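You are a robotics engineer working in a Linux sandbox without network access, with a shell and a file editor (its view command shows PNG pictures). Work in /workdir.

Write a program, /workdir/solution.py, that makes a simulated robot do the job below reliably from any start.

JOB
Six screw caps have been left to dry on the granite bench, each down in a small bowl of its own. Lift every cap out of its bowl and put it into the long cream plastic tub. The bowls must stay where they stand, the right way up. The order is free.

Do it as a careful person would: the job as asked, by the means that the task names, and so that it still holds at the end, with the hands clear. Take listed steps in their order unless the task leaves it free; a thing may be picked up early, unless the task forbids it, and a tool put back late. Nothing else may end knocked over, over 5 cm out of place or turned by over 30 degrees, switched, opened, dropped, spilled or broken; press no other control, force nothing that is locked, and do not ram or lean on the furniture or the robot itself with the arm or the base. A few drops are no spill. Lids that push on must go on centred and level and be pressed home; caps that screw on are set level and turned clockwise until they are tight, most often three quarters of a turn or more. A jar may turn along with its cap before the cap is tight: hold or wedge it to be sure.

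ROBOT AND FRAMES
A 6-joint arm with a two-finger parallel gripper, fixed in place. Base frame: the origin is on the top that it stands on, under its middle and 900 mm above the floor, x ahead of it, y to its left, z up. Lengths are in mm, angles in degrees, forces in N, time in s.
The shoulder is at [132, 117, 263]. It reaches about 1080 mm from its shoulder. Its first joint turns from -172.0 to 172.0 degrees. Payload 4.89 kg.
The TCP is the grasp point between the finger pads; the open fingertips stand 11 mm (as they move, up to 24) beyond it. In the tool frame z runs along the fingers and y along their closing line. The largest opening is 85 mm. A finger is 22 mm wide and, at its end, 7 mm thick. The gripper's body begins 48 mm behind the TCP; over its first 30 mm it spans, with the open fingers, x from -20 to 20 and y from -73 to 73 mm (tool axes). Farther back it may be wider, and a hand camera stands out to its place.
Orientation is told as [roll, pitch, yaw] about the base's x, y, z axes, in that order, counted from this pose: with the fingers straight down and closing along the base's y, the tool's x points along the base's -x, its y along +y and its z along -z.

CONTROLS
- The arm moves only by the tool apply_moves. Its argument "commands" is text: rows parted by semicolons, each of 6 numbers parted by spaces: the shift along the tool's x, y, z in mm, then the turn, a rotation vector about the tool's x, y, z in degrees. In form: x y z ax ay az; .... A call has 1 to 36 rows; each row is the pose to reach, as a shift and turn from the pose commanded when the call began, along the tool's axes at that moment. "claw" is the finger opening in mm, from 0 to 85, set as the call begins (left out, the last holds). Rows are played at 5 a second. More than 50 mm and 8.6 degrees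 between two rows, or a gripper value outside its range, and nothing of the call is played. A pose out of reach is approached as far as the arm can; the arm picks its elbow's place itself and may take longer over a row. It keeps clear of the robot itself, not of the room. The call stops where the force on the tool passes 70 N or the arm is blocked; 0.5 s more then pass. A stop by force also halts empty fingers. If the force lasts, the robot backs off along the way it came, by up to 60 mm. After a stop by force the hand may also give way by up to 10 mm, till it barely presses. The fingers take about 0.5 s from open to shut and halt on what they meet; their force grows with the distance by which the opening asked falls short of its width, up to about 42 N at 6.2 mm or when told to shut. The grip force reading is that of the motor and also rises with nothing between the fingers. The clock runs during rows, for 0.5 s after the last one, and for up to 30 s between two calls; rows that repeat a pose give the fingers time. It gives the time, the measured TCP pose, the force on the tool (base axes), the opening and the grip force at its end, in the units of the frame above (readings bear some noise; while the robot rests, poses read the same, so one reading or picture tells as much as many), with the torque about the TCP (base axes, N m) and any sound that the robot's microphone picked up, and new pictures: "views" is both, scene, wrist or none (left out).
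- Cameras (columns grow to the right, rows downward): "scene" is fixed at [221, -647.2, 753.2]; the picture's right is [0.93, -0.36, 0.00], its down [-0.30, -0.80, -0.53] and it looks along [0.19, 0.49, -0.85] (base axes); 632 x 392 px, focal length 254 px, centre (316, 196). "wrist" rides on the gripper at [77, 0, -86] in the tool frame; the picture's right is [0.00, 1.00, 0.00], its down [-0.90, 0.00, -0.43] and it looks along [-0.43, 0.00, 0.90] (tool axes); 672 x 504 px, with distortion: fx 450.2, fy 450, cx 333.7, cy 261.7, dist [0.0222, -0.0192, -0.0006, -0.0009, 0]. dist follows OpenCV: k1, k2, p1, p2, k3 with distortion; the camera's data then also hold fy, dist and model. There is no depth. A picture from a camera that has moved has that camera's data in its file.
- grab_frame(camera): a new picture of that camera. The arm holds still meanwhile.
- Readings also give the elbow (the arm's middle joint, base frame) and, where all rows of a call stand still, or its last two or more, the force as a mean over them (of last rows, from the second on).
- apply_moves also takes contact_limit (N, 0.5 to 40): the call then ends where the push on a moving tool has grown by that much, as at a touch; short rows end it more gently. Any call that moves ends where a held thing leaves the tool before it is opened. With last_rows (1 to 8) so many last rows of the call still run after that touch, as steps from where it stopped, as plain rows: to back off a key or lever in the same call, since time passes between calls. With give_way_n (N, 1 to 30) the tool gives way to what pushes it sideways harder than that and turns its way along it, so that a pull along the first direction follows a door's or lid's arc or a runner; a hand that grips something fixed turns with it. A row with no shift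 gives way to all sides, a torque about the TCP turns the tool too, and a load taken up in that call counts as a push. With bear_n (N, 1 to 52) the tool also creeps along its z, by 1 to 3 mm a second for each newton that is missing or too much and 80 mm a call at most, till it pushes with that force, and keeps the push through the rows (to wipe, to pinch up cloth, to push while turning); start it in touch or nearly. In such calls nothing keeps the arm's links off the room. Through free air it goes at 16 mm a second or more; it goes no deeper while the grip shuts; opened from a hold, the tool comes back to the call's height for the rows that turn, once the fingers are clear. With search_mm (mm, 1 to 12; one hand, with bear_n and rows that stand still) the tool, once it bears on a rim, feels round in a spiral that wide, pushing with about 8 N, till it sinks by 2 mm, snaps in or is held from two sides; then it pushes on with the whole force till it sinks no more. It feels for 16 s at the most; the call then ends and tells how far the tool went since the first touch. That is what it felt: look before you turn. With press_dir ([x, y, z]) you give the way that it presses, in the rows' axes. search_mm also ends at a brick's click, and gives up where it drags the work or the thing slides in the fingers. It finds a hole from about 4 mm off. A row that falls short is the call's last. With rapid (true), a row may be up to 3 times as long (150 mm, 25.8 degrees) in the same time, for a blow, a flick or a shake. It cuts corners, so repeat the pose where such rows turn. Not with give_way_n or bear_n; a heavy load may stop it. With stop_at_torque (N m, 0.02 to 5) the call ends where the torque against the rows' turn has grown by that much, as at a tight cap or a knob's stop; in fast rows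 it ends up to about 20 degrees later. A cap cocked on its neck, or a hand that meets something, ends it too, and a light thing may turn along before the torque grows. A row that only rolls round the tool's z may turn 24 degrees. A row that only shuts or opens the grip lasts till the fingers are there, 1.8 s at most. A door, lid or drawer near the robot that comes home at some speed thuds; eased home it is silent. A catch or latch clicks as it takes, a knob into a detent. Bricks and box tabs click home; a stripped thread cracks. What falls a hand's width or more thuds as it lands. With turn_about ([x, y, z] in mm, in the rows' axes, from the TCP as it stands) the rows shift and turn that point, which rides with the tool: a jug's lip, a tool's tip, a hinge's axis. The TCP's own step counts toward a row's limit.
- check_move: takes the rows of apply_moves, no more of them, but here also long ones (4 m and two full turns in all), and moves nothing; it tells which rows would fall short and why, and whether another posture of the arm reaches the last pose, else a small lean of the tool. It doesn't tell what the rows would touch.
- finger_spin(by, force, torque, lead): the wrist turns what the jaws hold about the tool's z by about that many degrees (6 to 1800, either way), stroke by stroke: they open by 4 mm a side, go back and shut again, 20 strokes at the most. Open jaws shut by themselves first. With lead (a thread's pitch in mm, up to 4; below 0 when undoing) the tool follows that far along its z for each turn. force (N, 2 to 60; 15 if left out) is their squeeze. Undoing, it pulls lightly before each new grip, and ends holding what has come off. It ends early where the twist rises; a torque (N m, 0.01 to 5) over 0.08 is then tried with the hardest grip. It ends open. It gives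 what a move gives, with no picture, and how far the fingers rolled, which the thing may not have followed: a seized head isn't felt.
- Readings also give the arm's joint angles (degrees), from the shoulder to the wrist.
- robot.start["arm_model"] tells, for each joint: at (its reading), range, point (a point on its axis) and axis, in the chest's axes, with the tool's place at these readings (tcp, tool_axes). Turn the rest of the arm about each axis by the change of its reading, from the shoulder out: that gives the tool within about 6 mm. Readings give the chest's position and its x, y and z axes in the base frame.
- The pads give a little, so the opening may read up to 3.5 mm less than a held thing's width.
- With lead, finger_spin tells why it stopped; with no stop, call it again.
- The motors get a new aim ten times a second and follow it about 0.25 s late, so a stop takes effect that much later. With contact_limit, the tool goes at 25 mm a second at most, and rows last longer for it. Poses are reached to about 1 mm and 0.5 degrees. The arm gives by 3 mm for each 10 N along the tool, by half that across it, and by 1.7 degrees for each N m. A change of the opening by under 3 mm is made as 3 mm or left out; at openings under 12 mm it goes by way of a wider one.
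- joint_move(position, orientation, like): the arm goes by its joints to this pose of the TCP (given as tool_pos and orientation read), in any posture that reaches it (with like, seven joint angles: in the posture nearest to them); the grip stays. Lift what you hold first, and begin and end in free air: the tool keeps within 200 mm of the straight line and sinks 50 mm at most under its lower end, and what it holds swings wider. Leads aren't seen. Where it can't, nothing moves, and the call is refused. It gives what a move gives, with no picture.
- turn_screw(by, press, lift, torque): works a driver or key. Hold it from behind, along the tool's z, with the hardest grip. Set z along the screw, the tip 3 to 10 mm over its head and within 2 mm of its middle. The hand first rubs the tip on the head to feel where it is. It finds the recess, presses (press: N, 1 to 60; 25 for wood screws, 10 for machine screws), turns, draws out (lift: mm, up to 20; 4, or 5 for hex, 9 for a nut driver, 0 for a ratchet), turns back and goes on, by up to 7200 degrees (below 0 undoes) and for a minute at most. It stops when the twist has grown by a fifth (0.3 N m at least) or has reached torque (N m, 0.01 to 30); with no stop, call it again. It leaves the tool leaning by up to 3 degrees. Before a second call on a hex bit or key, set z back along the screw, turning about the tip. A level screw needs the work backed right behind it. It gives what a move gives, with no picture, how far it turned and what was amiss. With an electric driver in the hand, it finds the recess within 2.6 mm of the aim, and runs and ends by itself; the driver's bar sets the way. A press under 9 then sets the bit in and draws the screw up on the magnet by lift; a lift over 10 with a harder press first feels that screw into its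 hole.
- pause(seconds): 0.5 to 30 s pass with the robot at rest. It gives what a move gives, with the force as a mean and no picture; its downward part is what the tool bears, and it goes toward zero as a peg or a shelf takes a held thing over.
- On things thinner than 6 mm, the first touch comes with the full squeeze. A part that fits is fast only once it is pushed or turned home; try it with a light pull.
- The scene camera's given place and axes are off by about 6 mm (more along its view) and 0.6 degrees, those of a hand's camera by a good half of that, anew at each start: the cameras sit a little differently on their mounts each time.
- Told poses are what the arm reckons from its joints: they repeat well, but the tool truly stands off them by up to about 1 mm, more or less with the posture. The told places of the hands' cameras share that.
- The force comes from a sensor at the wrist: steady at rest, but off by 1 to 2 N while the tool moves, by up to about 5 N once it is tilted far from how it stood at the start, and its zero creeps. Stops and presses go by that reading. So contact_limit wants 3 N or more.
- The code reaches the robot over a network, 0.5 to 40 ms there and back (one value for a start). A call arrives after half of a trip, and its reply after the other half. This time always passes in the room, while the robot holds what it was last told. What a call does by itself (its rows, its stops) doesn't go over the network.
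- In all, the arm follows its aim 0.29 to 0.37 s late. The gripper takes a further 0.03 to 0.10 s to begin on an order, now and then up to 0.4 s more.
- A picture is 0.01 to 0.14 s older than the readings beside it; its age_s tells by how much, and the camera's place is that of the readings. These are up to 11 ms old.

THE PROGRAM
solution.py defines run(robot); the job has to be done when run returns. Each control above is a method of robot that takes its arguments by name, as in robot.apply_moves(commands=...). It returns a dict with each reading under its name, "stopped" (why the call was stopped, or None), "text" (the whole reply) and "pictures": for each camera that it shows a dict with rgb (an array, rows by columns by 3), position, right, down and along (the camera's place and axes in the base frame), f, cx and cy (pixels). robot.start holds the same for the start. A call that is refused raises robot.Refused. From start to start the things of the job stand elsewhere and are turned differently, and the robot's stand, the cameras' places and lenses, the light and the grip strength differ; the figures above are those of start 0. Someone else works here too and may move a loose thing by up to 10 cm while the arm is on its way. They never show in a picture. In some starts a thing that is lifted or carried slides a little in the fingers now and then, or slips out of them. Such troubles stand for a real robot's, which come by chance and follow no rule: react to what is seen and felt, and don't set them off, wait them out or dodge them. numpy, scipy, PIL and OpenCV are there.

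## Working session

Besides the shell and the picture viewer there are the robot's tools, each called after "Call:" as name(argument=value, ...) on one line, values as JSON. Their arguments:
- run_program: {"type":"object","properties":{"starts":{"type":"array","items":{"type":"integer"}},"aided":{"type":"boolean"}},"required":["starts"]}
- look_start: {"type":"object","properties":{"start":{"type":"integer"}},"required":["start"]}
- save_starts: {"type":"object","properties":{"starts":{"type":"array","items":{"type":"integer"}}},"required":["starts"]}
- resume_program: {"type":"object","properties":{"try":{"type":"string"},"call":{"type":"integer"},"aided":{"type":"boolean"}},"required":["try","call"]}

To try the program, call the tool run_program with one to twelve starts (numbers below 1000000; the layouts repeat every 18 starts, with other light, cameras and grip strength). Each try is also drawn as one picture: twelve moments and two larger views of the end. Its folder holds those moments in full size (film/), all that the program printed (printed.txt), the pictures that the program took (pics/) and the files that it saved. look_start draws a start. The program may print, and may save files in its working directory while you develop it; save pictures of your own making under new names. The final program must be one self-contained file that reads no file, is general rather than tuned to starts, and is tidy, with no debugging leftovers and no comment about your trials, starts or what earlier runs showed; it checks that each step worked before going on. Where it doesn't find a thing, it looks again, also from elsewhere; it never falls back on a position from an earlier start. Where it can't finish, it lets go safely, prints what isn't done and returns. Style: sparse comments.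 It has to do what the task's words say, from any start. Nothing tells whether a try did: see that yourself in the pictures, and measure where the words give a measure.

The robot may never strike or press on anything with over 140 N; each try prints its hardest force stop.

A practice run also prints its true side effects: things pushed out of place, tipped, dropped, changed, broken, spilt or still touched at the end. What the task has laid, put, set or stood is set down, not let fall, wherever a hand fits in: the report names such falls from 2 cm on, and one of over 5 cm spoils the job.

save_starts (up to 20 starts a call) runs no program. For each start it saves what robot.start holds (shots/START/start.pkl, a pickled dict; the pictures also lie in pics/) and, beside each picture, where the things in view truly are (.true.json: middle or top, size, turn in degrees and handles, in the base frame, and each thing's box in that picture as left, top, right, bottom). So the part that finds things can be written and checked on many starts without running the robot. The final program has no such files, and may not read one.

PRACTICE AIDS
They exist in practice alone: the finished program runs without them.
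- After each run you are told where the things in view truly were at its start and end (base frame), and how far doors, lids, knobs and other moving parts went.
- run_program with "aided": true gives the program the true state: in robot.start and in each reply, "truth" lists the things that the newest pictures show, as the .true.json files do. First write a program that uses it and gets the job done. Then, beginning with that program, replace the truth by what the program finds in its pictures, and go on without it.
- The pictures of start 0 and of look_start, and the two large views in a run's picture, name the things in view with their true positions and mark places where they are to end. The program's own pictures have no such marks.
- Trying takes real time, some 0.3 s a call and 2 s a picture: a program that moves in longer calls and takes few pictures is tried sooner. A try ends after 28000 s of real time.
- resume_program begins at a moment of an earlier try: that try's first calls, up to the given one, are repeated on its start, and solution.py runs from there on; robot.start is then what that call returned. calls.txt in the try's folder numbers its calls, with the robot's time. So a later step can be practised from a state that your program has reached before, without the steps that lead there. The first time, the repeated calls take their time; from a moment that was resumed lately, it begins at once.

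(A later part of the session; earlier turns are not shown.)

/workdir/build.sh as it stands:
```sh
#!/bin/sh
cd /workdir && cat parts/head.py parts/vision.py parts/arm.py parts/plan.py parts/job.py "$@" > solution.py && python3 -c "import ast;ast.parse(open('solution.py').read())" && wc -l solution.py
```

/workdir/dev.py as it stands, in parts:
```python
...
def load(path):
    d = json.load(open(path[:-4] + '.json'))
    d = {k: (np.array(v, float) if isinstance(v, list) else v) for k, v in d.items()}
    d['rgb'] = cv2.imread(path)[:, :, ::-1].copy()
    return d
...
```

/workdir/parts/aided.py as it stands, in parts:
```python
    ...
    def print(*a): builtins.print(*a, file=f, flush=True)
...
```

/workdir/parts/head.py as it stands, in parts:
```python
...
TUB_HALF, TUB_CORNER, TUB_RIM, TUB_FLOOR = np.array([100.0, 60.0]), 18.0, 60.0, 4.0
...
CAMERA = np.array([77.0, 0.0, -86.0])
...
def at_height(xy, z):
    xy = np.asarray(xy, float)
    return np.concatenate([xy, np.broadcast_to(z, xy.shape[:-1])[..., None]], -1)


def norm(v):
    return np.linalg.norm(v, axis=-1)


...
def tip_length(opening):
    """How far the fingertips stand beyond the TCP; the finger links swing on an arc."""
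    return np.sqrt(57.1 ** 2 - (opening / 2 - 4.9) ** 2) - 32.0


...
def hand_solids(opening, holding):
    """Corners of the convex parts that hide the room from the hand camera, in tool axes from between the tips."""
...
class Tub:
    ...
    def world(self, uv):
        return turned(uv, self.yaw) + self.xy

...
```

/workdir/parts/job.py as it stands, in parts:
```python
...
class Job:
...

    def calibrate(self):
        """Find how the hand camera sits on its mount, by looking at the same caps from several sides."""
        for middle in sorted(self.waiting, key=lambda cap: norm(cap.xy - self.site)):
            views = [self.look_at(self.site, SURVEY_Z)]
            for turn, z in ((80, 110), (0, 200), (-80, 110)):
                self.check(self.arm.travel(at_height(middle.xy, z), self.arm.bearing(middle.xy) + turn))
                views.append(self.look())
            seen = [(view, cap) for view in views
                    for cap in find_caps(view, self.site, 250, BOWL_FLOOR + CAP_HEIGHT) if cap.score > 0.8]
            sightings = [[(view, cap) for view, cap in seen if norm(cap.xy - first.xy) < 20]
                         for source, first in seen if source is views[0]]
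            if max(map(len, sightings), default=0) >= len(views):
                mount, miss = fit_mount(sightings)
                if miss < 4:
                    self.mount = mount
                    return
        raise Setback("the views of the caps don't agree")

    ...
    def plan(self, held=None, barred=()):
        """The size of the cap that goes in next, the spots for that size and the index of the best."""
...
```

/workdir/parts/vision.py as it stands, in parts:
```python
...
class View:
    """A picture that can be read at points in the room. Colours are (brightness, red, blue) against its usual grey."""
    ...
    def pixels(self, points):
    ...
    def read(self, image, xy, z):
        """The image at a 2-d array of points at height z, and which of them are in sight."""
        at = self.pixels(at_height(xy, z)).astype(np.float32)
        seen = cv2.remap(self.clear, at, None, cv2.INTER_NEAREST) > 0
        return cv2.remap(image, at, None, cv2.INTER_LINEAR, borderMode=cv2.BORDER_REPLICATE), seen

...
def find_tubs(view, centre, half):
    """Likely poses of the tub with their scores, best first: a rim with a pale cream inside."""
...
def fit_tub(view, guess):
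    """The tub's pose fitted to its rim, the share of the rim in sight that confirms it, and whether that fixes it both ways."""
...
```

Call:
run_program(starts=[198,199,201,202,203,204,205,206,207,208,209,210])

```text
start 198: the program ran to its end; ended at 320 s after 138 calls; force stops 0; side effects: none; picture: runs/009_start198/film.png
truly, at the start (base frame, mm): strawberry jam jar lid middle [265.0, -201.0, 15.0], turned -45.0 degrees; food tub middle [681.0, -704.0, 30.0], turned 100.0 degrees; peanut butter jar lid middle [364.0, -300.0, 15.0], turned -45.0 degrees; sweetener bottle cap middle [170.0, -297.0, 15.0], turned -45.0 degrees; honey bottle cap middle [269.0, -396.0, 15.0], turned -45.0 degrees; soy sauce bottle cap middle [368.0, -495.0, 15.0], turned -45.0 degrees; fabric softener bottle cap middle [463.0, -399.0, 15.0], turned -45.0 degrees; potato ricer ram middle [-14.0, -622.0, 241.0], slid to -0.0 (shut 0.0, open 83.0); potato ricer lever middle [-71.0, -631.0, 395.0], turned to -0.0 degrees (shut 0.0, open 95.0); oiling dauber middle [0.0, -438.0, 33.0], turned -45.0 degrees; glass middle [-35.0, -346.0, 55.0], turned -45.0 degrees; oil dish middle [-63.0, -488.0, 18.0], turned -45.0 degrees; bowl middle [127.0, -467.0, 27.0], turned -45.0 degrees; strawberry middle [-215.0, -558.0, 20.0], turned 162.0 degrees; bowl middle [-226.0, -580.0, 37.0], turned -45.0 degrees; strawberry middle [-250.0, -582.0, 20.0], turned -76.0 degrees
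truly, at the end (base frame, mm): strawberry jam jar lid middle [695.0, -676.0, 27.0], turned 15.0 degrees; food tub middle [681.0, -704.0, 30.0], turned 100.0 degrees; peanut butter jar lid middle [696.0, -676.0, 12.0], turned -5.0 degrees; sweetener bottle cap middle [664.0, -633.0, 12.0], turned -4.0 degrees; honey bottle cap middle [703.0, -743.0, 12.0], turned 163.0 degrees; soy sauce bottle cap middle [642.0, -674.0, 12.0], turned 23.0 degrees; fabric softener bottle cap middle [660.0, -724.0, 12.0], turned -170.0 degrees; bowl middle [364.0, -300.0, 26.0], turned -45.0 degrees; bowl middle [269.0, -396.0, 24.0], turned -45.0 degrees; bowl middle [265.0, -201.0, 26.0], turned -45.0 degrees; bowl middle [170.0, -297.0, 24.0], turned -45.0 degrees; bowl middle [463.0, -399.0, 26.0], turned -45.0 degrees; bowl middle [368.0, -495.0, 26.0], turned -45.0 degrees; bowl middle [127.0, -467.0, 27.0], turned -45.0 degrees; boiled potato middle [267.0, -586.0, 25.0], turned -42.0 degrees; glass middle [-35.0, -346.0, 55.0], turned -45.0 degrees
truly, parts that move: potato ricer ram slides from 0 (shut) to 83 (open) mm: -0 at the start, -0 to -0 on the way, -0 at the end; potato ricer lever turns from 0 (shut) to 95 (open) degrees: -0 at the start, -0 to -0 on the way, -0 at the end; kitchen scale tare button slides from 0 (shut) to 2 (open) mm: -0 at the start, -0 to -0 on the way, -0 at the end
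All six caps are in the tub.

start 199: the program ran to its end; ended at 852 s after 356 calls; force stops 0; side effects: none; picture: runs/009_start199/film.png
truly, at the start (base frame, mm): strawberry jam jar lid middle [380.0, 45.0, 15.0], turned 0.0 degrees; food tub middle [847.0, -80.0, 30.0], turned 3.0 degrees; peanut butter jar lid middle [520.0, 45.0, 15.0], turned 0.0 degrees; sweetener bottle cap middle [380.0, -90.0, 15.0], turned 0.0 degrees; honey bottle cap middle [520.0, -90.0, 15.0], turned 0.0 degrees; soy sauce bottle cap middle [660.0, -90.0, 15.0], turned 0.0 degrees; fabric softener bottle cap middle [660.0, 45.0, 15.0], turned 0.0 degrees; bowl middle [520.0, 45.0, 26.0], turned 0.0 degrees; bowl middle [380.0, 45.0, 26.0], turned 0.0 degrees; bowl middle [660.0, 45.0, 26.0], turned 0.0 degrees; bowl middle [520.0, -90.0, 24.0], turned 0.0 degrees; bowl middle [380.0, -90.0, 24.0], turned 0.0 degrees; bowl middle [660.0, -90.0, 26.0], turned 0.0 degrees
truly, at the end (base frame, mm): strawberry jam jar lid middle [423.0, -27.0, 8.0], turned -86.0 degrees; food tub middle [847.0, -80.0, 30.0], turned 3.0 degrees; peanut butter jar lid middle [821.0, -60.0, 12.0], turned 72.0 degrees; sweetener bottle cap middle [918.0, -72.0, 12.0], turned 19.0 degrees; honey bottle cap middle [775.0, -82.0, 12.0], turned 14.0 degrees; soy sauce bottle cap middle [812.0, -114.0, 12.0], turned -79.0 degrees; fabric softener bottle cap middle [881.0, -46.0, 12.0], turned -90.0 degrees; bowl middle [380.0, -90.0, 24.0], turned 0.0 degrees; bowl middle [380.0, 45.0, 26.0], turned 0.0 degrees; bowl middle [520.0, -90.0, 24.0], turned 0.0 degrees; bowl middle [520.0, 45.0, 26.0], turned 0.0 degrees; bowl middle [470.0, -240.0, 27.0], turned 0.0 degrees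; bowl middle [660.0, -90.0, 26.0], turned 0.0 degrees; bowl middle [660.0, 45.0, 26.0], turned 0.0 degrees; boiled potato middle [653.0, -226.0, 25.0], turned 3.0 degrees; saucer middle [660.0, -250.0, 11.0], turned 0.0 degrees
truly, parts that move: potato ricer ram slides from 0 (shut) to 83 (open) mm: -0 at the start, -0 to -0 on the way, -0 at the end; mill crank turns from 0 (shut) to 360 (open) degrees: -0 at the start, -0 to -0 on the way, -0 at the end
Looking again: a cap slipped out of the fingers.
Looking again: a cap was not where it had been seen.
Looking again: a cap was not where it had been seen.
Looking again: a cap was not where it had been seen.
Looking again: a cap was not where it had been seen.
Looking again: a cap was not where it had been seen.
Looking again: a cap was not where it had been seen.
Looking again: a cap was not where it had been seen.
Looking again: a cap was not where it had been seen.
Looking again: a cap was not where it had been seen.
Looking again: a cap was not where it had been seen.
Looking again: a cap was not where it had been seen.
Giving up: a cap was not where it had been seen.
Not done: 1 of the six caps are not in the tub.

start 201: the program ran to its end; ended at 284 s after 124 calls; force stops 0; side effects: none; picture: runs/009_start201/film.png
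truly, at the start (base frame, mm): strawberry jam jar lid middle [301.0, -237.0, 15.0], turned -45.0 degrees; food tub middle [747.0, -735.0, 30.0], turned 159.0 degrees; peanut butter jar lid middle [400.0, -336.0, 15.0], turned -45.0 degrees; sweetener bottle cap middle [205.0, -332.0, 15.0], turned -45.0 degrees; honey bottle cap middle [304.0, -431.0, 15.0], turned -45.0 degrees; soy sauce bottle cap middle [403.0, -530.0, 15.0], turned -45.0 degrees; fabric softener bottle cap middle [499.0, -435.0, 15.0], turned -45.0 degrees; bowl middle [301.0, -237.0, 26.0], turned -45.0 degrees; bowl middle [400.0, -336.0, 26.0], turned -45.0 degrees
truly, at the end (base frame, mm): strawberry jam jar lid middle [686.0, -709.0, 27.0], turned -22.0 degrees; food tub middle [746.0, -735.0, 30.0], turned 159.0 degrees; sweetener bottle cap middle [688.0, -713.0, 42.0], turned 41.0 degrees; honey bottle cap middle [782.0, -751.0, 12.0], turned 173.0 degrees; soy sauce bottle cap middle [715.0, -747.0, 12.0], turned 97.0 degrees; fabric softener bottle cap middle [743.0, -725.0, 12.0], turned 173.0 degrees; bowl middle [400.0, -336.0, 26.0], turned -45.0 degrees; bowl middle [304.0, -431.0, 24.0], turned -45.0 degrees; bowl middle [300.0, -237.0, 26.0], turned -45.0 degrees; bowl middle [205.0, -332.0, 24.0], turned -45.0 degrees; bowl middle [499.0, -435.0, 26.0], turned -45.0 degrees; bowl middle [403.0, -530.0, 26.0], turned -45.0 degrees; bowl middle [163.0, -502.0, 27.0], turned -45.0 degrees; boiled potato middle [302.0, -621.0, 25.0], turned -42.0 degrees; saucer middle [290.0, -643.0, 11.0], turned -45.0 degrees; boiled potato middle [282.0, -661.0, 24.0], turned -47.0 degrees
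truly, parts that move: kitchen scale tare button slides from 0 (shut) to 2 (open) mm: -0 at the start, -0 to -0 on the way, -0 at the end; can crusher ram slides from 0 (shut) to 105 (open) mm: -0 at the start, -0 to -0 on the way, -0 at the end
All six caps are in the tub.

start 202: the program ran to its end; ended at 301 s after 131 calls; force stops 0; side effects: none; picture: runs/009_start202/film.png
truly, at the start (base frame, mm): strawberry jam jar lid middle [265.0, -202.0, 15.0], turned -45.0 degrees; food tub middle [525.0, -602.0, 30.0], turned 58.0 degrees; peanut butter jar lid middle [364.0, -301.0, 15.0], turned -45.0 degrees; sweetener bottle cap middle [170.0, -297.0, 15.0], turned -45.0 degrees; honey bottle cap middle [269.0, -396.0, 15.0], turned -45.0 degrees; soy sauce bottle cap middle [368.0, -495.0, 15.0], turned -45.0 degrees; fabric softener bottle cap middle [463.0, -400.0, 15.0], turned -45.0 degrees; bowl middle [269.0, -396.0, 24.0], turned -45.0 degrees; bowl middle [368.0, -495.0, 26.0], turned -45.0 degrees; bowl middle [364.0, -301.0, 26.0], turned -45.0 degrees; boiled potato middle [266.0, -586.0, 25.0], turned -42.0 degrees; bowl middle [463.0, -400.0, 26.0], turned -45.0 degrees; bowl middle [127.0, -467.0, 27.0], turned -45.0 degrees; bowl middle [170.0, -297.0, 24.0], turned -45.0 degrees; potato ricer ram middle [-14.0, -622.0, 241.0], slid to -0.0 (shut 0.0, open 83.0); boiled potato middle [247.0, -626.0, 24.0], turned -47.0 degrees
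truly, at the end (base frame, mm): strawberry jam jar lid middle [555.0, -591.0, 12.0], turned 3.0 degrees; food tub middle [525.0, -602.0, 30.0], turned 58.0 degrees; peanut butter jar lid middle [495.0, -614.0, 12.0], turned -47.0 degrees; sweetener bottle cap middle [564.0, -540.0, 12.0], turned -46.0 degrees; honey bottle cap middle [517.0, -554.0, 12.0], turned -14.0 degrees; soy sauce bottle cap middle [533.0, -649.0, 12.0], turned -18.0 degrees; fabric softener bottle cap middle [487.0, -664.0, 12.0], turned -122.0 degrees; bowl middle [364.0, -301.0, 26.0], turned -45.0 degrees; bowl middle [269.0, -396.0, 24.0], turned -45.0 degrees; bowl middle [265.0, -202.0, 26.0], turned -45.0 degrees; bowl middle [170.0, -297.0, 24.0], turned -45.0 degrees; bowl middle [463.0, -400.0, 26.0], turned -45.0 degrees; bowl middle [368.0, -495.0, 26.0], turned -45.0 degrees; bowl middle [127.0, -467.0, 27.0], turned -45.0 degrees; boiled potato middle [266.0, -586.0, 25.0], turned -42.0 degrees; glass middle [-35.0, -346.0, 55.0], turned -45.0 degrees
truly, parts that move: potato ricer ram slides from 0 (shut) to 83 (open) mm: -0 at the start, -0 to -0 on the way, -0 at the end
All six caps are in the tub.

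start 203: the program ran to its end; ended at 302 s after 130 calls; force stops 0; side effects: none; picture: runs/009_start203/film.png
truly, at the start (base frame, mm): strawberry jam jar lid middle [265.0, -201.0, 15.0], turned -45.0 degrees; food tub middle [590.0, -663.0, 30.0], turned 75.0 degrees; peanut butter jar lid middle [364.0, -300.0, 15.0], turned -45.0 degrees; sweetener bottle cap middle [170.0, -297.0, 15.0], turned -45.0 degrees; honey bottle cap middle [269.0, -396.0, 15.0], turned -45.0 degrees; soy sauce bottle cap middle [368.0, -495.0, 15.0], turned -45.0 degrees; fabric softener bottle cap middle [463.0, -399.0, 15.0], turned -45.0 degrees; potato ricer ram middle [-14.0, -622.0, 241.0], slid to -0.0 (shut 0.0, open 83.0); potato ricer lever middle [-71.0, -631.0, 395.0], turned to -0.0 degrees (shut 0.0, open 95.0); mill crank middle [117.0, -895.0, 254.0], turned to -0.0 degrees (shut 0.0, open 360.0); boiled potato middle [247.0, -625.0, 24.0], turned -47.0 degrees; boiled potato middle [267.0, -586.0, 25.0], turned -42.0 degrees; bowl middle [127.0, -467.0, 27.0], turned -45.0 degrees; saucer middle [255.0, -608.0, 11.0], turned -45.0 degrees; oiling dauber middle [0.0, -438.0, 33.0], turned -45.0 degrees; bowl middle [269.0, -396.0, 24.0], turned -45.0 degrees
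truly, at the end (base frame, mm): strawberry jam jar lid middle [615.0, -646.0, 12.0], turned 20.0 degrees; food tub middle [590.0, -663.0, 30.0], turned 75.0 degrees; peanut butter jar lid middle [564.0, -684.0, 12.0], turned -30.0 degrees; sweetener bottle cap middle [575.0, -735.0, 12.0], turned -30.0 degrees; honey bottle cap middle [609.0, -594.0, 12.0], turned -87.0 degrees; soy sauce bottle cap middle [611.0, -707.0, 12.0], turned -2.0 degrees; fabric softener bottle cap middle [568.0, -621.0, 12.0], turned -15.0 degrees; bowl middle [364.0, -300.0, 26.0], turned -45.0 degrees; bowl middle [269.0, -396.0, 24.0], turned -45.0 degrees; bowl middle [265.0, -201.0, 26.0], turned -45.0 degrees; bowl middle [170.0, -297.0, 24.0], turned -45.0 degrees; bowl middle [463.0, -399.0, 26.0], turned -45.0 degrees; bowl middle [368.0, -495.0, 26.0], turned -45.0 degrees; bowl middle [127.0, -467.0, 27.0], turned -45.0 degrees; boiled potato middle [267.0, -586.0, 25.0], turned -42.0 degrees; glass middle [-35.0, -346.0, 55.0], turned -45.0 degrees
truly, parts that move: potato ricer ram slides from 0 (shut) to 83 (open) mm: -0 at the start, -0 to -0 on the way, -0 at the end; potato ricer lever turns from 0 (shut) to 95 (open) degrees: -0 at the start, -0 to -0 on the way, -0 at the end; mill crank turns from 0 (shut) to 360 (open) degrees: -0 at the start, -0 to -0 on the way, -0 at the end; kitchen scale tare button slides from 0 (shut) to 2 (open) mm: -0 at the start, -0 to -0 on the way, -0 at the end
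All six caps are in the tub.

start 204: the program ran to its end; ended at 1580 s after 615 calls; force stops 0; side effects: fabric softener bottle cap was let fall 3 cm into its place; picture: runs/009_start204/film.png
truly, at the start (base frame, mm): strawberry jam jar lid middle [265.0, -201.0, 15.0], turned -45.0 degrees; food tub middle [712.0, -665.0, 30.0], turned -147.0 degrees; peanut butter jar lid middle [364.0, -300.0, 15.0], turned -45.0 degrees; sweetener bottle cap middle [170.0, -297.0, 15.0], turned -45.0 degrees; honey bottle cap middle [269.0, -396.0, 15.0], turned -45.0 degrees; soy sauce bottle cap middle [368.0, -495.0, 15.0], turned -45.0 degrees; fabric softener bottle cap middle [463.0, -399.0, 15.0], turned -45.0 degrees; potato ricer ram middle [-14.0, -622.0, 241.0], slid to -0.0 (shut 0.0, open 83.0); oiling dauber middle [0.0, -438.0, 33.0], turned -45.0 degrees; glass middle [-35.0, -346.0, 55.0], turned -45.0 degrees; oil dish middle [-63.0, -488.0, 18.0], turned -45.0 degrees; bowl middle [127.0, -467.0, 27.0], turned -45.0 degrees; bowl middle [170.0, -297.0, 24.0], turned -45.0 degrees; bowl middle [269.0, -396.0, 24.0], turned -45.0 degrees; boiled potato middle [267.0, -586.0, 25.0], turned -42.0 degrees; boiled potato middle [247.0, -625.0, 24.0], turned -47.0 degrees
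truly, at the end (base frame, mm): strawberry jam jar lid middle [720.0, -631.0, 12.0], turned -37.0 degrees; food tub middle [712.0, -664.0, 30.0], turned -146.0 degrees; peanut butter jar lid middle [703.0, -694.0, 12.0], turned -26.0 degrees; sweetener bottle cap middle [171.0, -298.0, 15.0], turned -41.0 degrees; honey bottle cap middle [779.0, -630.0, 12.0], turned -144.0 degrees; soy sauce bottle cap middle [652.0, -709.0, 12.0], turned 58.0 degrees; fabric softener bottle cap middle [749.0, -685.0, 22.0], turned -126.0 degrees; bowl middle [170.0, -297.0, 24.0], turned -45.0 degrees; bowl middle [265.0, -201.0, 26.0], turned -45.0 degrees; bowl middle [269.0, -396.0, 24.0], turned -45.0 degrees; bowl middle [127.0, -467.0, 27.0], turned -45.0 degrees; glass middle [-35.0, -346.0, 55.0], turned -45.0 degrees; bowl middle [364.0, -300.0, 26.0], turned -45.0 degrees; oiling dauber middle [0.0, -438.0, 33.0], turned -45.0 degrees; bowl middle [368.0, -495.0, 26.0], turned -45.0 degrees; boiled potato middle [267.0, -586.0, 25.0], turned -42.0 degrees
truly, parts that move: potato ricer ram slides from 0 (shut) to 83 (open) mm: -0 at the start, -0 to -0 on the way, -0 at the end; kitchen scale tare button slides from 0 (shut) to 2 (open) mm: -0 at the start, -0 to -0 on the way, -0 at the end
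Looking again: the arm stopped: fell short.
Looking again: the arm stopped: fell short.
Looking again: the arm stopped: fell short.
Looking again: the arm stopped: fell short.
Looking again: the arm stopped: fell short.
Looking again: the arm stopped: fell short.
Looking again: the arm stopped: fell short.
Looking again: the arm stopped: fell short.
Looking again: the arm stopped: fell short.
Looking again: the arm stopped: fell short.
Looking again: the arm stopped: fell short.
Looking again: the arm stopped: fell short.
Giving up: the arm stopped: fell short.
Not done: 1 of the six caps are not in the tub.

start 205: the program ran to its end; ended at 287 s after 121 calls; force stops 0; side effects: none; picture: runs/009_start205/film.png
truly, at the start (base frame, mm): strawberry jam jar lid middle [265.0, -202.0, 15.0], turned -45.0 degrees; food tub middle [563.0, -615.0, 30.0], turned 17.0 degrees; peanut butter jar lid middle [364.0, -301.0, 15.0], turned -45.0 degrees; sweetener bottle cap middle [170.0, -297.0, 15.0], turned -45.0 degrees; honey bottle cap middle [269.0, -396.0, 15.0], turned -45.0 degrees; soy sauce bottle cap middle [368.0, -495.0, 15.0], turned -45.0 degrees; fabric softener bottle cap middle [463.0, -400.0, 15.0], turned -45.0 degrees; bowl middle [364.0, -301.0, 26.0], turned -45.0 degrees; bowl middle [269.0, -396.0, 24.0], turned -45.0 degrees; bowl middle [463.0, -400.0, 26.0], turned -45.0 degrees; bowl middle [368.0, -495.0, 26.0], turned -45.0 degrees; boiled potato middle [266.0, -586.0, 25.0], turned -42.0 degrees; bowl middle [265.0, -202.0, 26.0], turned -45.0 degrees; bowl middle [170.0, -297.0, 24.0], turned -45.0 degrees; bowl middle [127.0, -467.0, 27.0], turned -45.0 degrees; saucer middle [255.0, -608.0, 11.0],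 turned -45.0 degrees
truly, at the end (base frame, mm): strawberry jam jar lid middle [580.0, -590.0, 12.0], turned -68.0 degrees; food tub middle [563.0, -615.0, 30.0], turned 17.0 degrees; peanut butter jar lid middle [546.0, -642.0, 12.0], turned -58.0 degrees; sweetener bottle cap middle [494.0, -637.0, 12.0], turned 92.0 degrees; honey bottle cap middle [632.0, -595.0, 12.0], turned 35.0 degrees; soy sauce bottle cap middle [610.0, -633.0, 12.0], turned -60.0 degrees; fabric softener bottle cap middle [518.0, -596.0, 12.0], turned -73.0 degrees; bowl middle [364.0, -301.0, 26.0], turned -45.0 degrees; bowl middle [269.0, -396.0, 24.0], turned -45.0 degrees; bowl middle [265.0, -201.0, 26.0], turned -45.0 degrees; bowl middle [170.0, -297.0, 24.0], turned -45.0 degrees; bowl middle [463.0, -400.0, 26.0], turned -45.0 degrees; bowl middle [368.0, -495.0, 26.0], turned -45.0 degrees; bowl middle [127.0, -467.0, 27.0], turned -45.0 degrees; boiled potato middle [266.0, -586.0, 25.0], turned -42.0 degrees; saucer middle [255.0, -608.0, 11.0], turned -45.0 degrees
All six caps are in the tub.

start 206: the program ran to its end; ended at 272 s after 121 calls; force stops 0; side effects: none; picture: runs/009_start206/film.png
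truly, at the start (base frame, mm): strawberry jam jar lid middle [301.0, -237.0, 15.0], turned -45.0 degrees; food tub middle [581.0, -662.0, 30.0], turned 82.0 degrees; peanut butter jar lid middle [400.0, -336.0, 15.0], turned -45.0 degrees; sweetener bottle cap middle [205.0, -332.0, 15.0], turned -45.0 degrees; honey bottle cap middle [304.0, -431.0, 15.0], turned -45.0 degrees; soy sauce bottle cap middle [403.0, -530.0, 15.0], turned -45.0 degrees; fabric softener bottle cap middle [499.0, -435.0, 15.0], turned -45.0 degrees; bowl middle [400.0, -336.0, 26.0], turned -45.0 degrees; bowl middle [301.0, -237.0, 26.0], turned -45.0 degrees; bowl middle [499.0, -435.0, 26.0], turned -45.0 degrees; bowl middle [304.0, -431.0, 24.0], turned -45.0 degrees; bowl middle [205.0, -332.0, 24.0], turned -45.0 degrees; bowl middle [403.0, -530.0, 26.0], turned -45.0 degrees
truly, at the end (base frame, mm): strawberry jam jar lid middle [565.0, -637.0, 12.0], turned -24.0 degrees; food tub middle [581.0, -662.0, 30.0], turned 82.0 degrees; peanut butter jar lid middle [599.0, -689.0, 12.0], turned 6.0 degrees; sweetener bottle cap middle [592.0, -591.0, 12.0], turned -37.0 degrees; honey bottle cap middle [571.0, -733.0, 12.0], turned -83.0 degrees; soy sauce bottle cap middle [543.0, -695.0, 12.0], turned 3.0 degrees; fabric softener bottle cap middle [619.0, -632.0, 12.0], turned -9.0 degrees; bowl middle [400.0, -336.0, 26.0], turned -45.0 degrees; bowl middle [304.0, -431.0, 24.0], turned -45.0 degrees; bowl middle [301.0, -237.0, 26.0], turned -45.0 degrees; bowl middle [205.0, -332.0, 24.0], turned -45.0 degrees; bowl middle [499.0, -435.0, 26.0], turned -45.0 degrees; bowl middle [403.0, -530.0, 26.0], turned -45.0 degrees; bowl middle [163.0, -502.0, 27.0], turned -45.0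 degrees; boiled potato middle [302.0, -621.0, 25.0], turned -42.0 degrees; saucer middle [290.0, -643.0, 11.0], turned -45.0 degrees
truly, parts that move: kitchen scale tare button slides from 0 (shut) to 2 (open) mm: -0 at the start, -0 to -0 on the way, -0 at the end
All six caps are in the tub.

start 207: the program ran to its end; ended at 314 s after 135 calls; force stops 0; side effects: none; picture: runs/009_start207/film.png
truly, at the start (base frame, mm): strawberry jam jar lid middle [265.0, -202.0, 15.0], turned -45.0 degrees; food tub middle [547.0, -587.0, 30.0], turned 137.0 degrees; peanut butter jar lid middle [364.0, -301.0, 15.0], turned -45.0 degrees; sweetener bottle cap middle [170.0, -297.0, 15.0], turned -45.0 degrees; honey bottle cap middle [269.0, -396.0, 15.0], turned -45.0 degrees; soy sauce bottle cap middle [368.0, -495.0, 15.0], turned -45.0 degrees; fabric softener bottle cap middle [463.0, -400.0, 15.0], turned -45.0 degrees; bowl middle [364.0, -301.0, 26.0], turned -45.0 degrees; bowl middle [269.0, -396.0, 24.0], turned -45.0 degrees; bowl middle [463.0, -400.0, 26.0], turned -45.0 degrees; bowl middle [265.0, -202.0, 26.0], turned -45.0 degrees; bowl middle [368.0, -495.0, 26.0], turned -45.0 degrees; bowl middle [170.0, -297.0, 24.0], turned -45.0 degrees; bowl middle [127.0, -467.0, 27.0], turned -45.0 degrees; boiled potato middle [266.0, -586.0, 25.0], turned -42.0 degrees; saucer middle [255.0, -608.0, 11.0], turned -45.0 degrees
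truly, at the end (base frame, mm): strawberry jam jar lid middle [580.0, -589.0, 12.0], turned 58.0 degrees; food tub middle [547.0, -587.0, 30.0], turned 137.0 degrees; peanut butter jar lid middle [516.0, -586.0, 12.0], turned -119.0 degrees; sweetener bottle cap middle [599.0, -637.0, 12.0], turned 35.0 degrees; honey bottle cap middle [495.0, -538.0, 12.0], turned -22.0 degrees; soy sauce bottle cap middle [553.0, -636.0, 12.0], turned -130.0 degrees; fabric softener bottle cap middle [544.0, -539.0, 12.0], turned -133.0 degrees; bowl middle [364.0, -301.0, 26.0], turned -45.0 degrees; bowl middle [265.0, -202.0, 26.0], turned -45.0 degrees; bowl middle [269.0, -396.0, 24.0], turned -45.0 degrees; bowl middle [170.0, -297.0, 24.0], turned -45.0 degrees; bowl middle [463.0, -400.0, 26.0], turned -45.0 degrees; bowl middle [368.0, -495.0, 26.0], turned -45.0 degrees; bowl middle [127.0, -467.0, 27.0], turned -45.0 degrees; boiled potato middle [266.0, -586.0, 25.0], turned -42.0 degrees; glass middle [-35.0, -346.0, 55.0], turned -45.0 degrees
All six caps are in the tub.

start 208: the program ran to its end; ended at 809 s after 322 calls; force stops 0; side effects: none; picture: runs/009_start208/film.png
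truly, at the start (base frame, mm): strawberry jam jar lid middle [301.0, -237.0, 15.0], turned -45.0 degrees; food tub middle [677.0, -723.0, 30.0], turned 128.0 degrees; peanut butter jar lid middle [400.0, -336.0, 15.0], turned -45.0 degrees; sweetener bottle cap middle [205.0, -332.0, 15.0], turned -45.0 degrees; honey bottle cap middle [304.0, -431.0, 15.0], turned -45.0 degrees; soy sauce bottle cap middle [403.0, -530.0, 15.0], turned -45.0 degrees; fabric softener bottle cap middle [499.0, -435.0, 15.0], turned -45.0 degrees; potato ricer ram middle [21.0, -658.0, 241.0], slid to -0.0 (shut 0.0, open 83.0); potato ricer lever middle [-36.0, -666.0, 395.0], turned to -0.0 degrees (shut 0.0, open 95.0); bowl middle [163.0, -502.0, 27.0], turned -45.0 degrees; glass middle [0.0, -382.0, 55.0], turned -45.0 degrees; oiling dauber middle [36.0, -474.0, 33.0], turned -45.0 degrees; citrus press ram middle [-219.0, -389.0, 271.0], slid to -0.0 (shut 0.0, open 72.0); oil dish middle [-28.0, -523.0, 18.0], turned -45.0 degrees; bowl middle [205.0, -332.0, 24.0], turned -45.0 degrees; bowl middle [304.0, -431.0, 24.0], turned -45.0 degrees
truly, at the end (base frame, mm): strawberry jam jar lid middle [675.0, -692.0, 27.0], turned 6.0 degrees; food tub middle [676.0, -722.0, 30.0], turned 128.0 degrees; peanut butter jar lid middle [671.0, -694.0, 12.0], turned 23.0 degrees; sweetener bottle cap middle [716.0, -752.0, 12.0], turned -140.0 degrees; honey bottle cap middle [669.0, -750.0, 12.0], turned 103.0 degrees; soy sauce bottle cap middle [630.0, -667.0, 12.0], turned -50.0 degrees; fabric softener bottle cap middle [622.0, -709.0, 12.0], turned 38.0 degrees; bowl middle [400.0, -336.0, 26.0], turned -45.0 degrees; bowl middle [304.0, -431.0, 24.0], turned -45.0 degrees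; bowl middle [301.0, -237.0, 26.0], turned -45.0 degrees; bowl middle [205.0, -332.0, 24.0], turned -45.0 degrees; bowl middle [499.0, -435.0, 26.0], turned -45.0 degrees; bowl middle [403.0, -530.0, 26.0], turned -45.0 degrees; bowl middle [163.0, -502.0, 27.0], turned -45.0 degrees; boiled potato middle [302.0, -621.0, 25.0], turned -42.0 degrees; glass middle [0.0, -382.0, 55.0], turned -45.0 degrees
truly, parts that move: potato ricer ram slides from 0 (shut) to 83 (open) mm: -0 at the start, -0 to -0 on the way, -0 at the end; potato ricer lever turns from 0 (shut) to 95 (open) degrees: -0 at the start, -0 to -0 on the way, -0 at the end; citrus press ram slides from 0 (shut) to 72 (open) mm: -0 at the start, -0 to -0 on the way, -0 at the end; kitchen scale tare button slides from 0 (shut) to 2 (open) mm: -0 at the start, -0 to -0 on the way, -0 at the end
Looking again: the arm stopped: fell short.
Looking again: the arm stopped: fell short.
Looking again: the arm stopped: fell short.
Looking again: the arm stopped: fell short.
Looking again: the arm stopped: fell short.
Looking again: the arm stopped: fell short.
Looking again: the arm stopped: fell short.
Looking again: the arm stopped: fell short.
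All six caps are in the tub.

start 209: the program ran to its end; ended at 289 s after 122 calls; force stops 0; side effects: none; picture: runs/009_start209/film.png
truly, at the start (base frame, mm): strawberry jam jar lid middle [301.0, -237.0, 15.0], turned -45.0 degrees; food tub middle [643.0, -636.0, 30.0], turned 87.0 degrees; peanut butter jar lid middle [400.0, -336.0, 15.0], turned -45.0 degrees; sweetener bottle cap middle [205.0, -332.0, 15.0], turned -45.0 degrees; honey bottle cap middle [304.0, -431.0, 15.0], turned -45.0 degrees; soy sauce bottle cap middle [403.0, -530.0, 15.0], turned -45.0 degrees; fabric softener bottle cap middle [499.0, -435.0, 15.0], turned -45.0 degrees; bowl middle [400.0, -336.0, 26.0], turned -45.0 degrees; bowl middle [301.0, -237.0, 26.0], turned -45.0 degrees; bowl middle [499.0, -435.0, 26.0], turned -45.0 degrees; bowl middle [304.0, -431.0, 24.0], turned -45.0 degrees; bowl middle [205.0, -332.0, 24.0], turned -45.0 degrees; bowl middle [403.0, -530.0, 26.0], turned -45.0 degrees; bowl middle [163.0, -502.0, 27.0], turned -45.0 degrees; boiled potato middle [302.0, -621.0, 25.0], turned -42.0 degrees
truly, at the end (base frame, mm): strawberry jam jar lid middle [623.0, -659.0, 12.0], turned 11.0 degrees; food tub middle [644.0, -637.0, 30.0], turned 87.0 degrees; peanut butter jar lid middle [665.0, -613.0, 12.0], turned -19.0 degrees; sweetener bottle cap middle [639.0, -711.0, 12.0], turned -33.0 degrees; honey bottle cap middle [674.0, -674.0, 12.0], turned 12.0 degrees; soy sauce bottle cap middle [648.0, -564.0, 12.0], turned -81.0 degrees; fabric softener bottle cap middle [613.0, -598.0, 12.0], turned -4.0 degrees; bowl middle [400.0, -336.0, 26.0], turned -45.0 degrees; bowl middle [304.0, -431.0, 24.0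], turned -45.0 degrees; bowl middle [301.0, -237.0, 26.0], turned -45.0 degrees; bowl middle [205.0, -332.0, 24.0], turned -45.0 degrees; bowl middle [499.0, -435.0, 26.0], turned -45.0 degrees; bowl middle [403.0, -530.0, 26.0], turned -45.0 degrees; bowl middle [163.0, -502.0, 27.0], turned -45.0 degrees; boiled potato middle [302.0, -621.0, 25.0], turned -42.0 degrees; glass middle [0.0, -382.0, 55.0], turned -45.0 degrees
All six caps are in the tub.

start 210: the program ran to its end; ended at 301 s after 128 calls; force stops 0; side effects: none; picture: runs/009_start210/film.png
truly, at the start (base frame, mm): strawberry jam jar lid middle [301.0, -237.0, 15.0], turned -45.0 degrees; food tub middle [610.0, -725.0, 30.0], turned -52.0 degrees; peanut butter jar lid middle [400.0, -336.0, 15.0], turned -45.0 degrees; sweetener bottle cap middle [205.0, -332.0, 15.0], turned -45.0 degrees; honey bottle cap middle [304.0, -431.0, 15.0], turned -45.0 degrees; soy sauce bottle cap middle [403.0, -530.0, 15.0], turned -45.0 degrees; fabric softener bottle cap middle [499.0, -435.0, 15.0], turned -45.0 degrees; bowl middle [400.0, -336.0, 26.0], turned -45.0 degrees; bowl middle [499.0, -435.0, 26.0], turned -45.0 degrees; bowl middle [304.0, -431.0, 24.0], turned -45.0 degrees; bowl middle [301.0, -237.0, 26.0], turned -45.0 degrees; bowl middle [403.0, -530.0, 26.0], turned -45.0 degrees; bowl middle [205.0, -332.0, 24.0], turned -45.0 degrees; bowl middle [163.0, -502.0, 27.0], turned -45.0 degrees; boiled potato middle [302.0, -621.0, 25.0], turned -42.0 degrees
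truly, at the end (base frame, mm): strawberry jam jar lid middle [613.0, -697.0, 27.0], turned -128.0 degrees; food tub middle [610.0, -726.0, 30.0], turned -52.0 degrees; peanut butter jar lid middle [614.0, -697.0, 12.0], turned -127.0 degrees; sweetener bottle cap middle [561.0, -712.0, 12.0], turned -85.0 degrees; honey bottle cap middle [569.0, -666.0, 12.0], turned -37.0 degrees; soy sauce bottle cap middle [597.0, -751.0, 12.0], turned -115.0 degrees; fabric softener bottle cap middle [639.0, -763.0, 12.0], turned -52.0 degrees; bowl middle [400.0, -336.0, 26.0], turned -45.0 degrees; bowl middle [304.0, -431.0, 24.0], turned -45.0 degrees; bowl middle [301.0, -237.0, 26.0], turned -45.0 degrees; bowl middle [205.0, -332.0, 24.0], turned -45.0 degrees; bowl middle [499.0, -435.0, 26.0], turned -45.0 degrees; bowl middle [403.0, -530.0, 26.0], turned -45.0 degrees; bowl middle [163.0, -502.0, 27.0], turned -45.0 degrees; boiled potato middle [302.0, -621.0, 25.0], turned -42.0 degrees; glass middle [0.0, -382.0, 55.0], turned -45.0 degrees
All six caps are in the tub.
```

```bash
cd /workdir; f=runs/009_start199/dbg.txt; n=$(grep -n 'slipped' $f | head -1 | cut -d: -f1); sed -n "$((n-7)),$((n+14))p" $f | cut -c1-230 | sed 's/np.float64//g'; echo ......; grep -A3 -B3 'aim_at\|pick RAISED' $f | head -9| cut -c1-200; for s in 204 208; do echo == $s; f=runs/009_start$s/dbg.txt; n=$(grep -n 'fell short' $f | head -1 | cut -d: -f1); sed -n "$((n-3)),$((n+2))p" $f | cut -c1-200| sed 's/np.float64//g'; done
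```

```text
......
plan (np.float64(29.0), array([ 28., -24.]), 'lift 0.0 yaw 78 pitch 0')
play t338 [646.6, -206.4, 119.9] [-0.2, 0.2, -89.5] F[0.3, 0.1, 0.1] w64.1 {'claw': 64.0}  
loose_caps []
pick RAISED Setback('a cap was not where it had been seen')
play t341 [646.4, -206.2, 159.7] [-0.2, 0.2, -89.5] F[0.6, -0.1, -0.5] w64.1 {}  
play t344 [594.7, -188.4, 300.1] [0.3, 0.0, -19.4] F[0.1, 0.2, -0.7] w84.7 {'claw': 85.0}  
loose_caps []
--
plan (np.float64(29.0), array([ 32., -24.]), 'lift 0.0 yaw 78 pitch 0')
== 204
play t139 [686.8, -638.4, 299.8] [0.0, -4.9, -45.6] F[0.6, -0.5, -0.7] w35.2 {}  
play t143 [699.1, -650.4, 219.9] [0.1, -9.8, -45.6] F[-0.3, -0.8, 0.3] w35.2 {}  
see_tub (False, Tub(xy=array([ 711.5, -664.8]), yaw=(33.28535663714915)), [])
play t146 [697.9, -649.0, 346.2] [0.0, -10.2, -45.6] F[0.0, -1.2, -0.2] w35.2 {} fell short 
play t148 [697.9, -649.1, 346.1] [0.0, -10.2, -45.6] F[0.6, -1.3, -0.3] w35.2 {}  
plan ((18.0), array([40., 28.]), 'lift 0.0 yaw -57 pitch 0')
== 208
play t193 [637.4, -680.1, 299.8] [0.0, -10.0, -49.9] F[0.5, -0.6, -1.0] w35.6 {}  
play t196 [662.5, -708.9, 220.0] [0.0, -10.0, -49.9] F[0.6, 0.4, 1.0] w35.6 {}  
see_tub (False, Tub(xy=array([ 675.2, -724. ]), yaw=(128.1587214982158)), ['r29 [ 24.  -17.4] top34.8 s0.89', 'r29 [ 24.8 -13.7] top19.5 s0.95'])
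play t199 [661.3, -707.4, 296.9] [0.0, -10.3, -49.9] F[0.4, -0.2, -0.5] w35.6 {} fell short 
play t201 [661.1, -708.2, 296.8] [0.0, -10.4, -49.9] F[-0.1, -0.2, -0.4] w35.6 {}  
plan ((18.0), array([72.,  0.]), 'lift 0.0 yaw 308 pitch 0')sed: invalid option -- '7'
Usage: sed [OPTION]... {script-only-if-no-other-script} [input-file]...

  -n, --quiet, --silent
                 suppress automatic printing of pattern space
      --debug
                 annotate program execution
  -e script, --expression=script
                 add the script to the commands to be executed
  -f script-file, --file=script-file
                 add the contents of script-file to the commands to be executed
  --follow-symlinks
                 follow symlinks when processing in place
  -i[SUFFIX], --in-place[=SUFFIX]
                 edit files in place (makes backup if SUFFIX supplied)
  -l N, --line-length=N
                 specify the desired line-wrap length for the 'l' command
  --posix
                 disable all GNU extensions.
  -E, -r, --regexp-extended
                 use extended regular expressions in the script
                 (for portability use POSIX -E).
  -s, --separate
                 consider files as separate rather than as a single,
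                 continuous long stream.
      --sandbox
                 operate in sandbox mode (disable e/r/w commands).
  -u, --unbuffered
                 load minimal amounts of data from the input files and flush
                 the output buffers more often
  -z, --null-data
                 separate lines by NUL characters
      --help     display this help and exit
      --version  output version information and exit

If no -e, --expression, -f, or --file option is given, then the first
non-option argument is taken as the sed script to interpret.  All
remaining arguments are names of input files; if no input files are
specified, then the standard input is read.

GNU sed home page: <https://www.gnu.org/software/sed/>.
General help using GNU software: <https://www.gnu.org/gethelp/>.
```

View /workdir/runs/009_start199/film.png

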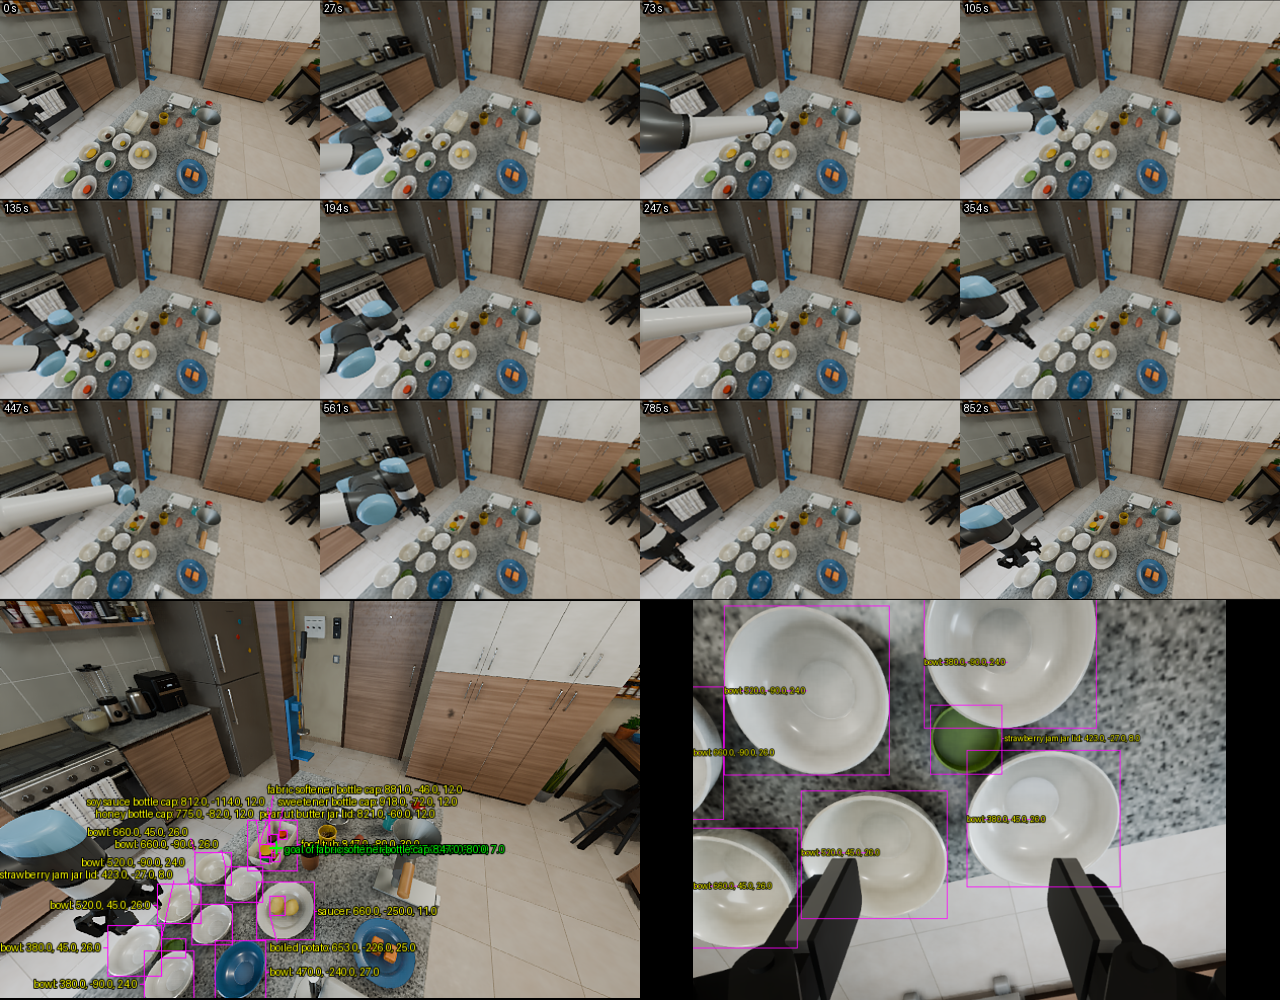

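```bash
cd /workdir && f=runs/009_start199/dbg.txt; grep -n '^play' $f | grep -v '} *$' | grep -v 'changed by as much' | cut -c1-300; n=$(grep -n '^play' $f | grep -v '} *$' | grep -v 'changed by as much' | head -1 | cut -d: -f1); sed -n "$((n-5)),$((n+6))p" $f | cut -c1-170 | sed 's/np.float64//g'; grep '^loose' $f | tail -n +16 | sort | uniq -c | sort -rn | head -8 | cut -c1-200; ls runs/009_start199/pics | head -5; cat runs/009_start204/pics/$(ls runs/009_start204/pics | grep json | head -3 | tail -1); grep -c . runs/009_start204/calls.txt; grep -B1 'see_tub (False' runs/009_start204/dbg.txt | head -2 | cut -c1-100;  grep -n 'grab' runs/009_start204/calls.txt | awk '$2>128 && $2<145'
```

```text
88:play t192 [519.2, 4.7, 130.2] [-0.1, 0.0, -14.7] F[0.1, 0.1, -0.4] w49.3 {} stopped in row 6: the held thing left the tool; the commanded pose is now the measured one 
play t186 [379.0, 46.1, 35.3] [-0.2, -0.1, 8.3] F[1.1, -0.9, 1.5] w64.1 {}  
play t187 [379.1, 46.4, 37.0] [-0.2, -0.2, 8.3] F[0.8, -0.8, 1.7] w57.1 {'claw': 50.0}  
play t190 [378.6, 46.7, 129.4] [-0.2, -0.1, 8.3] F[0.8, -0.2, -0.5] w57.1 {}  
pick ('r29 [378.5  46.2] top22.5 s0.98', 57.1, (21.209999999999994))
plan ((29.0), array([ 24., -20.]), 'lift 0.0 yaw -72 pitch 0')
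play t192 [519.2, 4.7, 130.2] [-0.1, 0.0, -14.7] F[0.1, 0.1, -0.4] w49.3 {} stopped in row 6: the held thing left the tool; the commanded pose is now the measured one 
play t194 [519.0, 5.0, 160.2] [0.0, -0.1, -14.7] F[0.6, 0.6, -0.6] w49.3 {}  
play t196 [464.1, 3.9, 299.5] [-0.2, 0.0, 0.5] F[0.2, 0.3, 0.1] w85.3 {'claw': 85.0}  
loose_caps ['r18 [378.6 -87.9] top22.5 s0.97', 'r18 [518.1 -88.8] top22.5 s0.92']
play t201 [823.5, -76.8, 219.7] [0.2, 0.1, -5.7] F[0.4, -0.2, 0.4] w85.3 {'claw': 85.0}  
see_tub (True, Tub(xy=array([845.7, -78.9]), yaw=(3.054926204954818)), ['r29 [-25.6  21.2] top19.5 s0.95', 'r18 [-36.7 -31.6] top19.5 s0.95', 'r18 [35.  31.7] t
plan ((29.0), array([ 24., -20.]), 'lift 0.0 yaw -72 pitch 0')
     68 loose_caps []
      1 loose_caps ['r29 [434.4 -31.8] top31.4 s0.81']
      1 loose_caps ['r29 [433.7 -31.3] top29.9 s0.82']
      1 loose_caps ['r29 [431.9 -30. ] top27.5 s0.82']
      1 loose_caps ['r29 [427.3 -22.3] top22.5 s0.91']
      1 loose_caps ['r29 [427.3 -22.2] top22.5 s0.95']
      1 loose_caps ['r29 [427.3 -22.2] top22.5 s0.90']
      1 loose_caps ['r29 [423. -24.] top17.1 s0.93']
000_scene.json
000_scene.png
000_wrist.json
000_wrist.png
004_wrist.json
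{"position": [228.2, -278.3, 385.5], "right": [0.8537, 0.5207, 0.0009], "down": [0.4695, -0.7705, 0.4312], "along": [0.2252, -0.3678, -0.9023], "f": 450.2, "cx": 333.7, "cy": 261.7, "fy": 450.0, "dist": [0.0222, -0.0192, -0.0006, -0.0009, 0], "model": "radial", "age_s": 0.046}615
play t79 [696.2, -649.4, 219.8] [-0.1, -9.8, -45.5] F[-0.4, -0.3, 0.4] w35.2 {}  
see_tub (False, Tub(xy=array([ 711.5, -664.8]), yaw=np.float64(33.28535663714915)), [])
58:58 136.0 s grab_frame
60:60 139.4 s grab_frame
62:62 142.9 s grab_frame
```

```bash
cd /workdir && cat > t_re.py <<'E'
import sys,json,glob,time,re,pickle
exec(open('parts/head.py').read()+open('parts/vision.py').read()+open('parts/arm.py').read()+open('parts/plan.py').read()+open('parts/job.py').read())
np.set_printoptions(precision=2,suppress=True,linewidth=200)
def mount_of(run):
    l=[l for l in open(run+'/dbg.txt') if l.startswith('calibrate')][0]
    return np.array(l[l.index('[')+1:l.index(']')].split(),float)
def view_of(run,n,width=85,held=False,mount=None):
    p=json.load(open(f'{run}/pics/{n:03d}_wrist.json')); p={k:(np.array(v,float) if isinstance(v,list) else v) for k,v in p.items()}
    p['rgb']=cv2.imread(f'{run}/pics/{n:03d}_wrist.png')[:,:,::-1].copy()
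    y=p['right']; z=0.9*p['along']-0.43*p['down']; z/=norm(z); axes=np.stack([np.cross(y,z),y,z],1); pos=p['position']-axes@CAMERA
    hid=[pos+(s+[0,0,tip_length(width)])@axes.T for s in hand_solids(width,held)]
    v=View(p,mount_of(run) if mount is None else mount,hid); v.tcp=pos; return v
def draw(v,outlines):
    im=np.ascontiguousarray(v.picture['rgb'][:,:,::-1]); im[v.clear==0]//=2
    for P,c in outlines: cv2.polylines(im,[v.pixels(P).astype(np.int32)],True,c)
    return im
E
cat > t_a.py <<'E'
from t_re import *
ims=[]
for run,ns,xy in (('runs/009_start204',(58,60),[712,-665]),('runs/009_start208',None,[676,-723])):
    if ns is None: ns=[int(l.split()[0]) for l in open(run+'/calls.txt') if 'grab' in l and 192<float(l.split()[1])<197][:2]
    for n in ns:
        v=view_of(run,n,35.5,True); G=find_tubs(v,np.array(xy,float),170)
        print(n,[(t.xy,round(s,2),fit_tub(v,t)[1:]) for t,s in G])
        ims.append(draw(v,[(at_height(t.world(np.array([[1,1],[1,-1],[-1,-1],[-1,1]])*TUB_HALF),60),(0,0,255)) for t,s in G[:1]]))
cv2.imwrite('v/miss.png',cv2.resize(np.hstack(ims),None,fx=.7,fy=.7))
E
python3 t_a.py | sed 's/np.float64//g'
```

```text
58 [(array([ 712., -665.]), np.float32(0.72), ((0.672566371681416), np.True_))]
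60 [(array([ 712., -665.]), np.float32(0.77), ((0.7606837606837606), np.True_))]Traceback (most recent call last):
  File "/workdir/t_a.py", line 6, in <module>
    v=view_of(run,n,35.5,True); G=find_tubs(v,np.array(xy,float),170)
  File "/workdir/t_re.py", line 8, in view_of
    p=json.load(open(f'{run}/pics/{n:03d}_wrist.json')); p={k:(np.array(v,float) if isinstance(v,list) else v) for k,v in p.items()}
                ~~~~^^^^^^^^^^^^^^^^^^^^^^^^^^^^^^^^^^
FileNotFoundError: [Errno 2] No such file or directory: 'runs/009_start208/pics/082_wrist.json'
```

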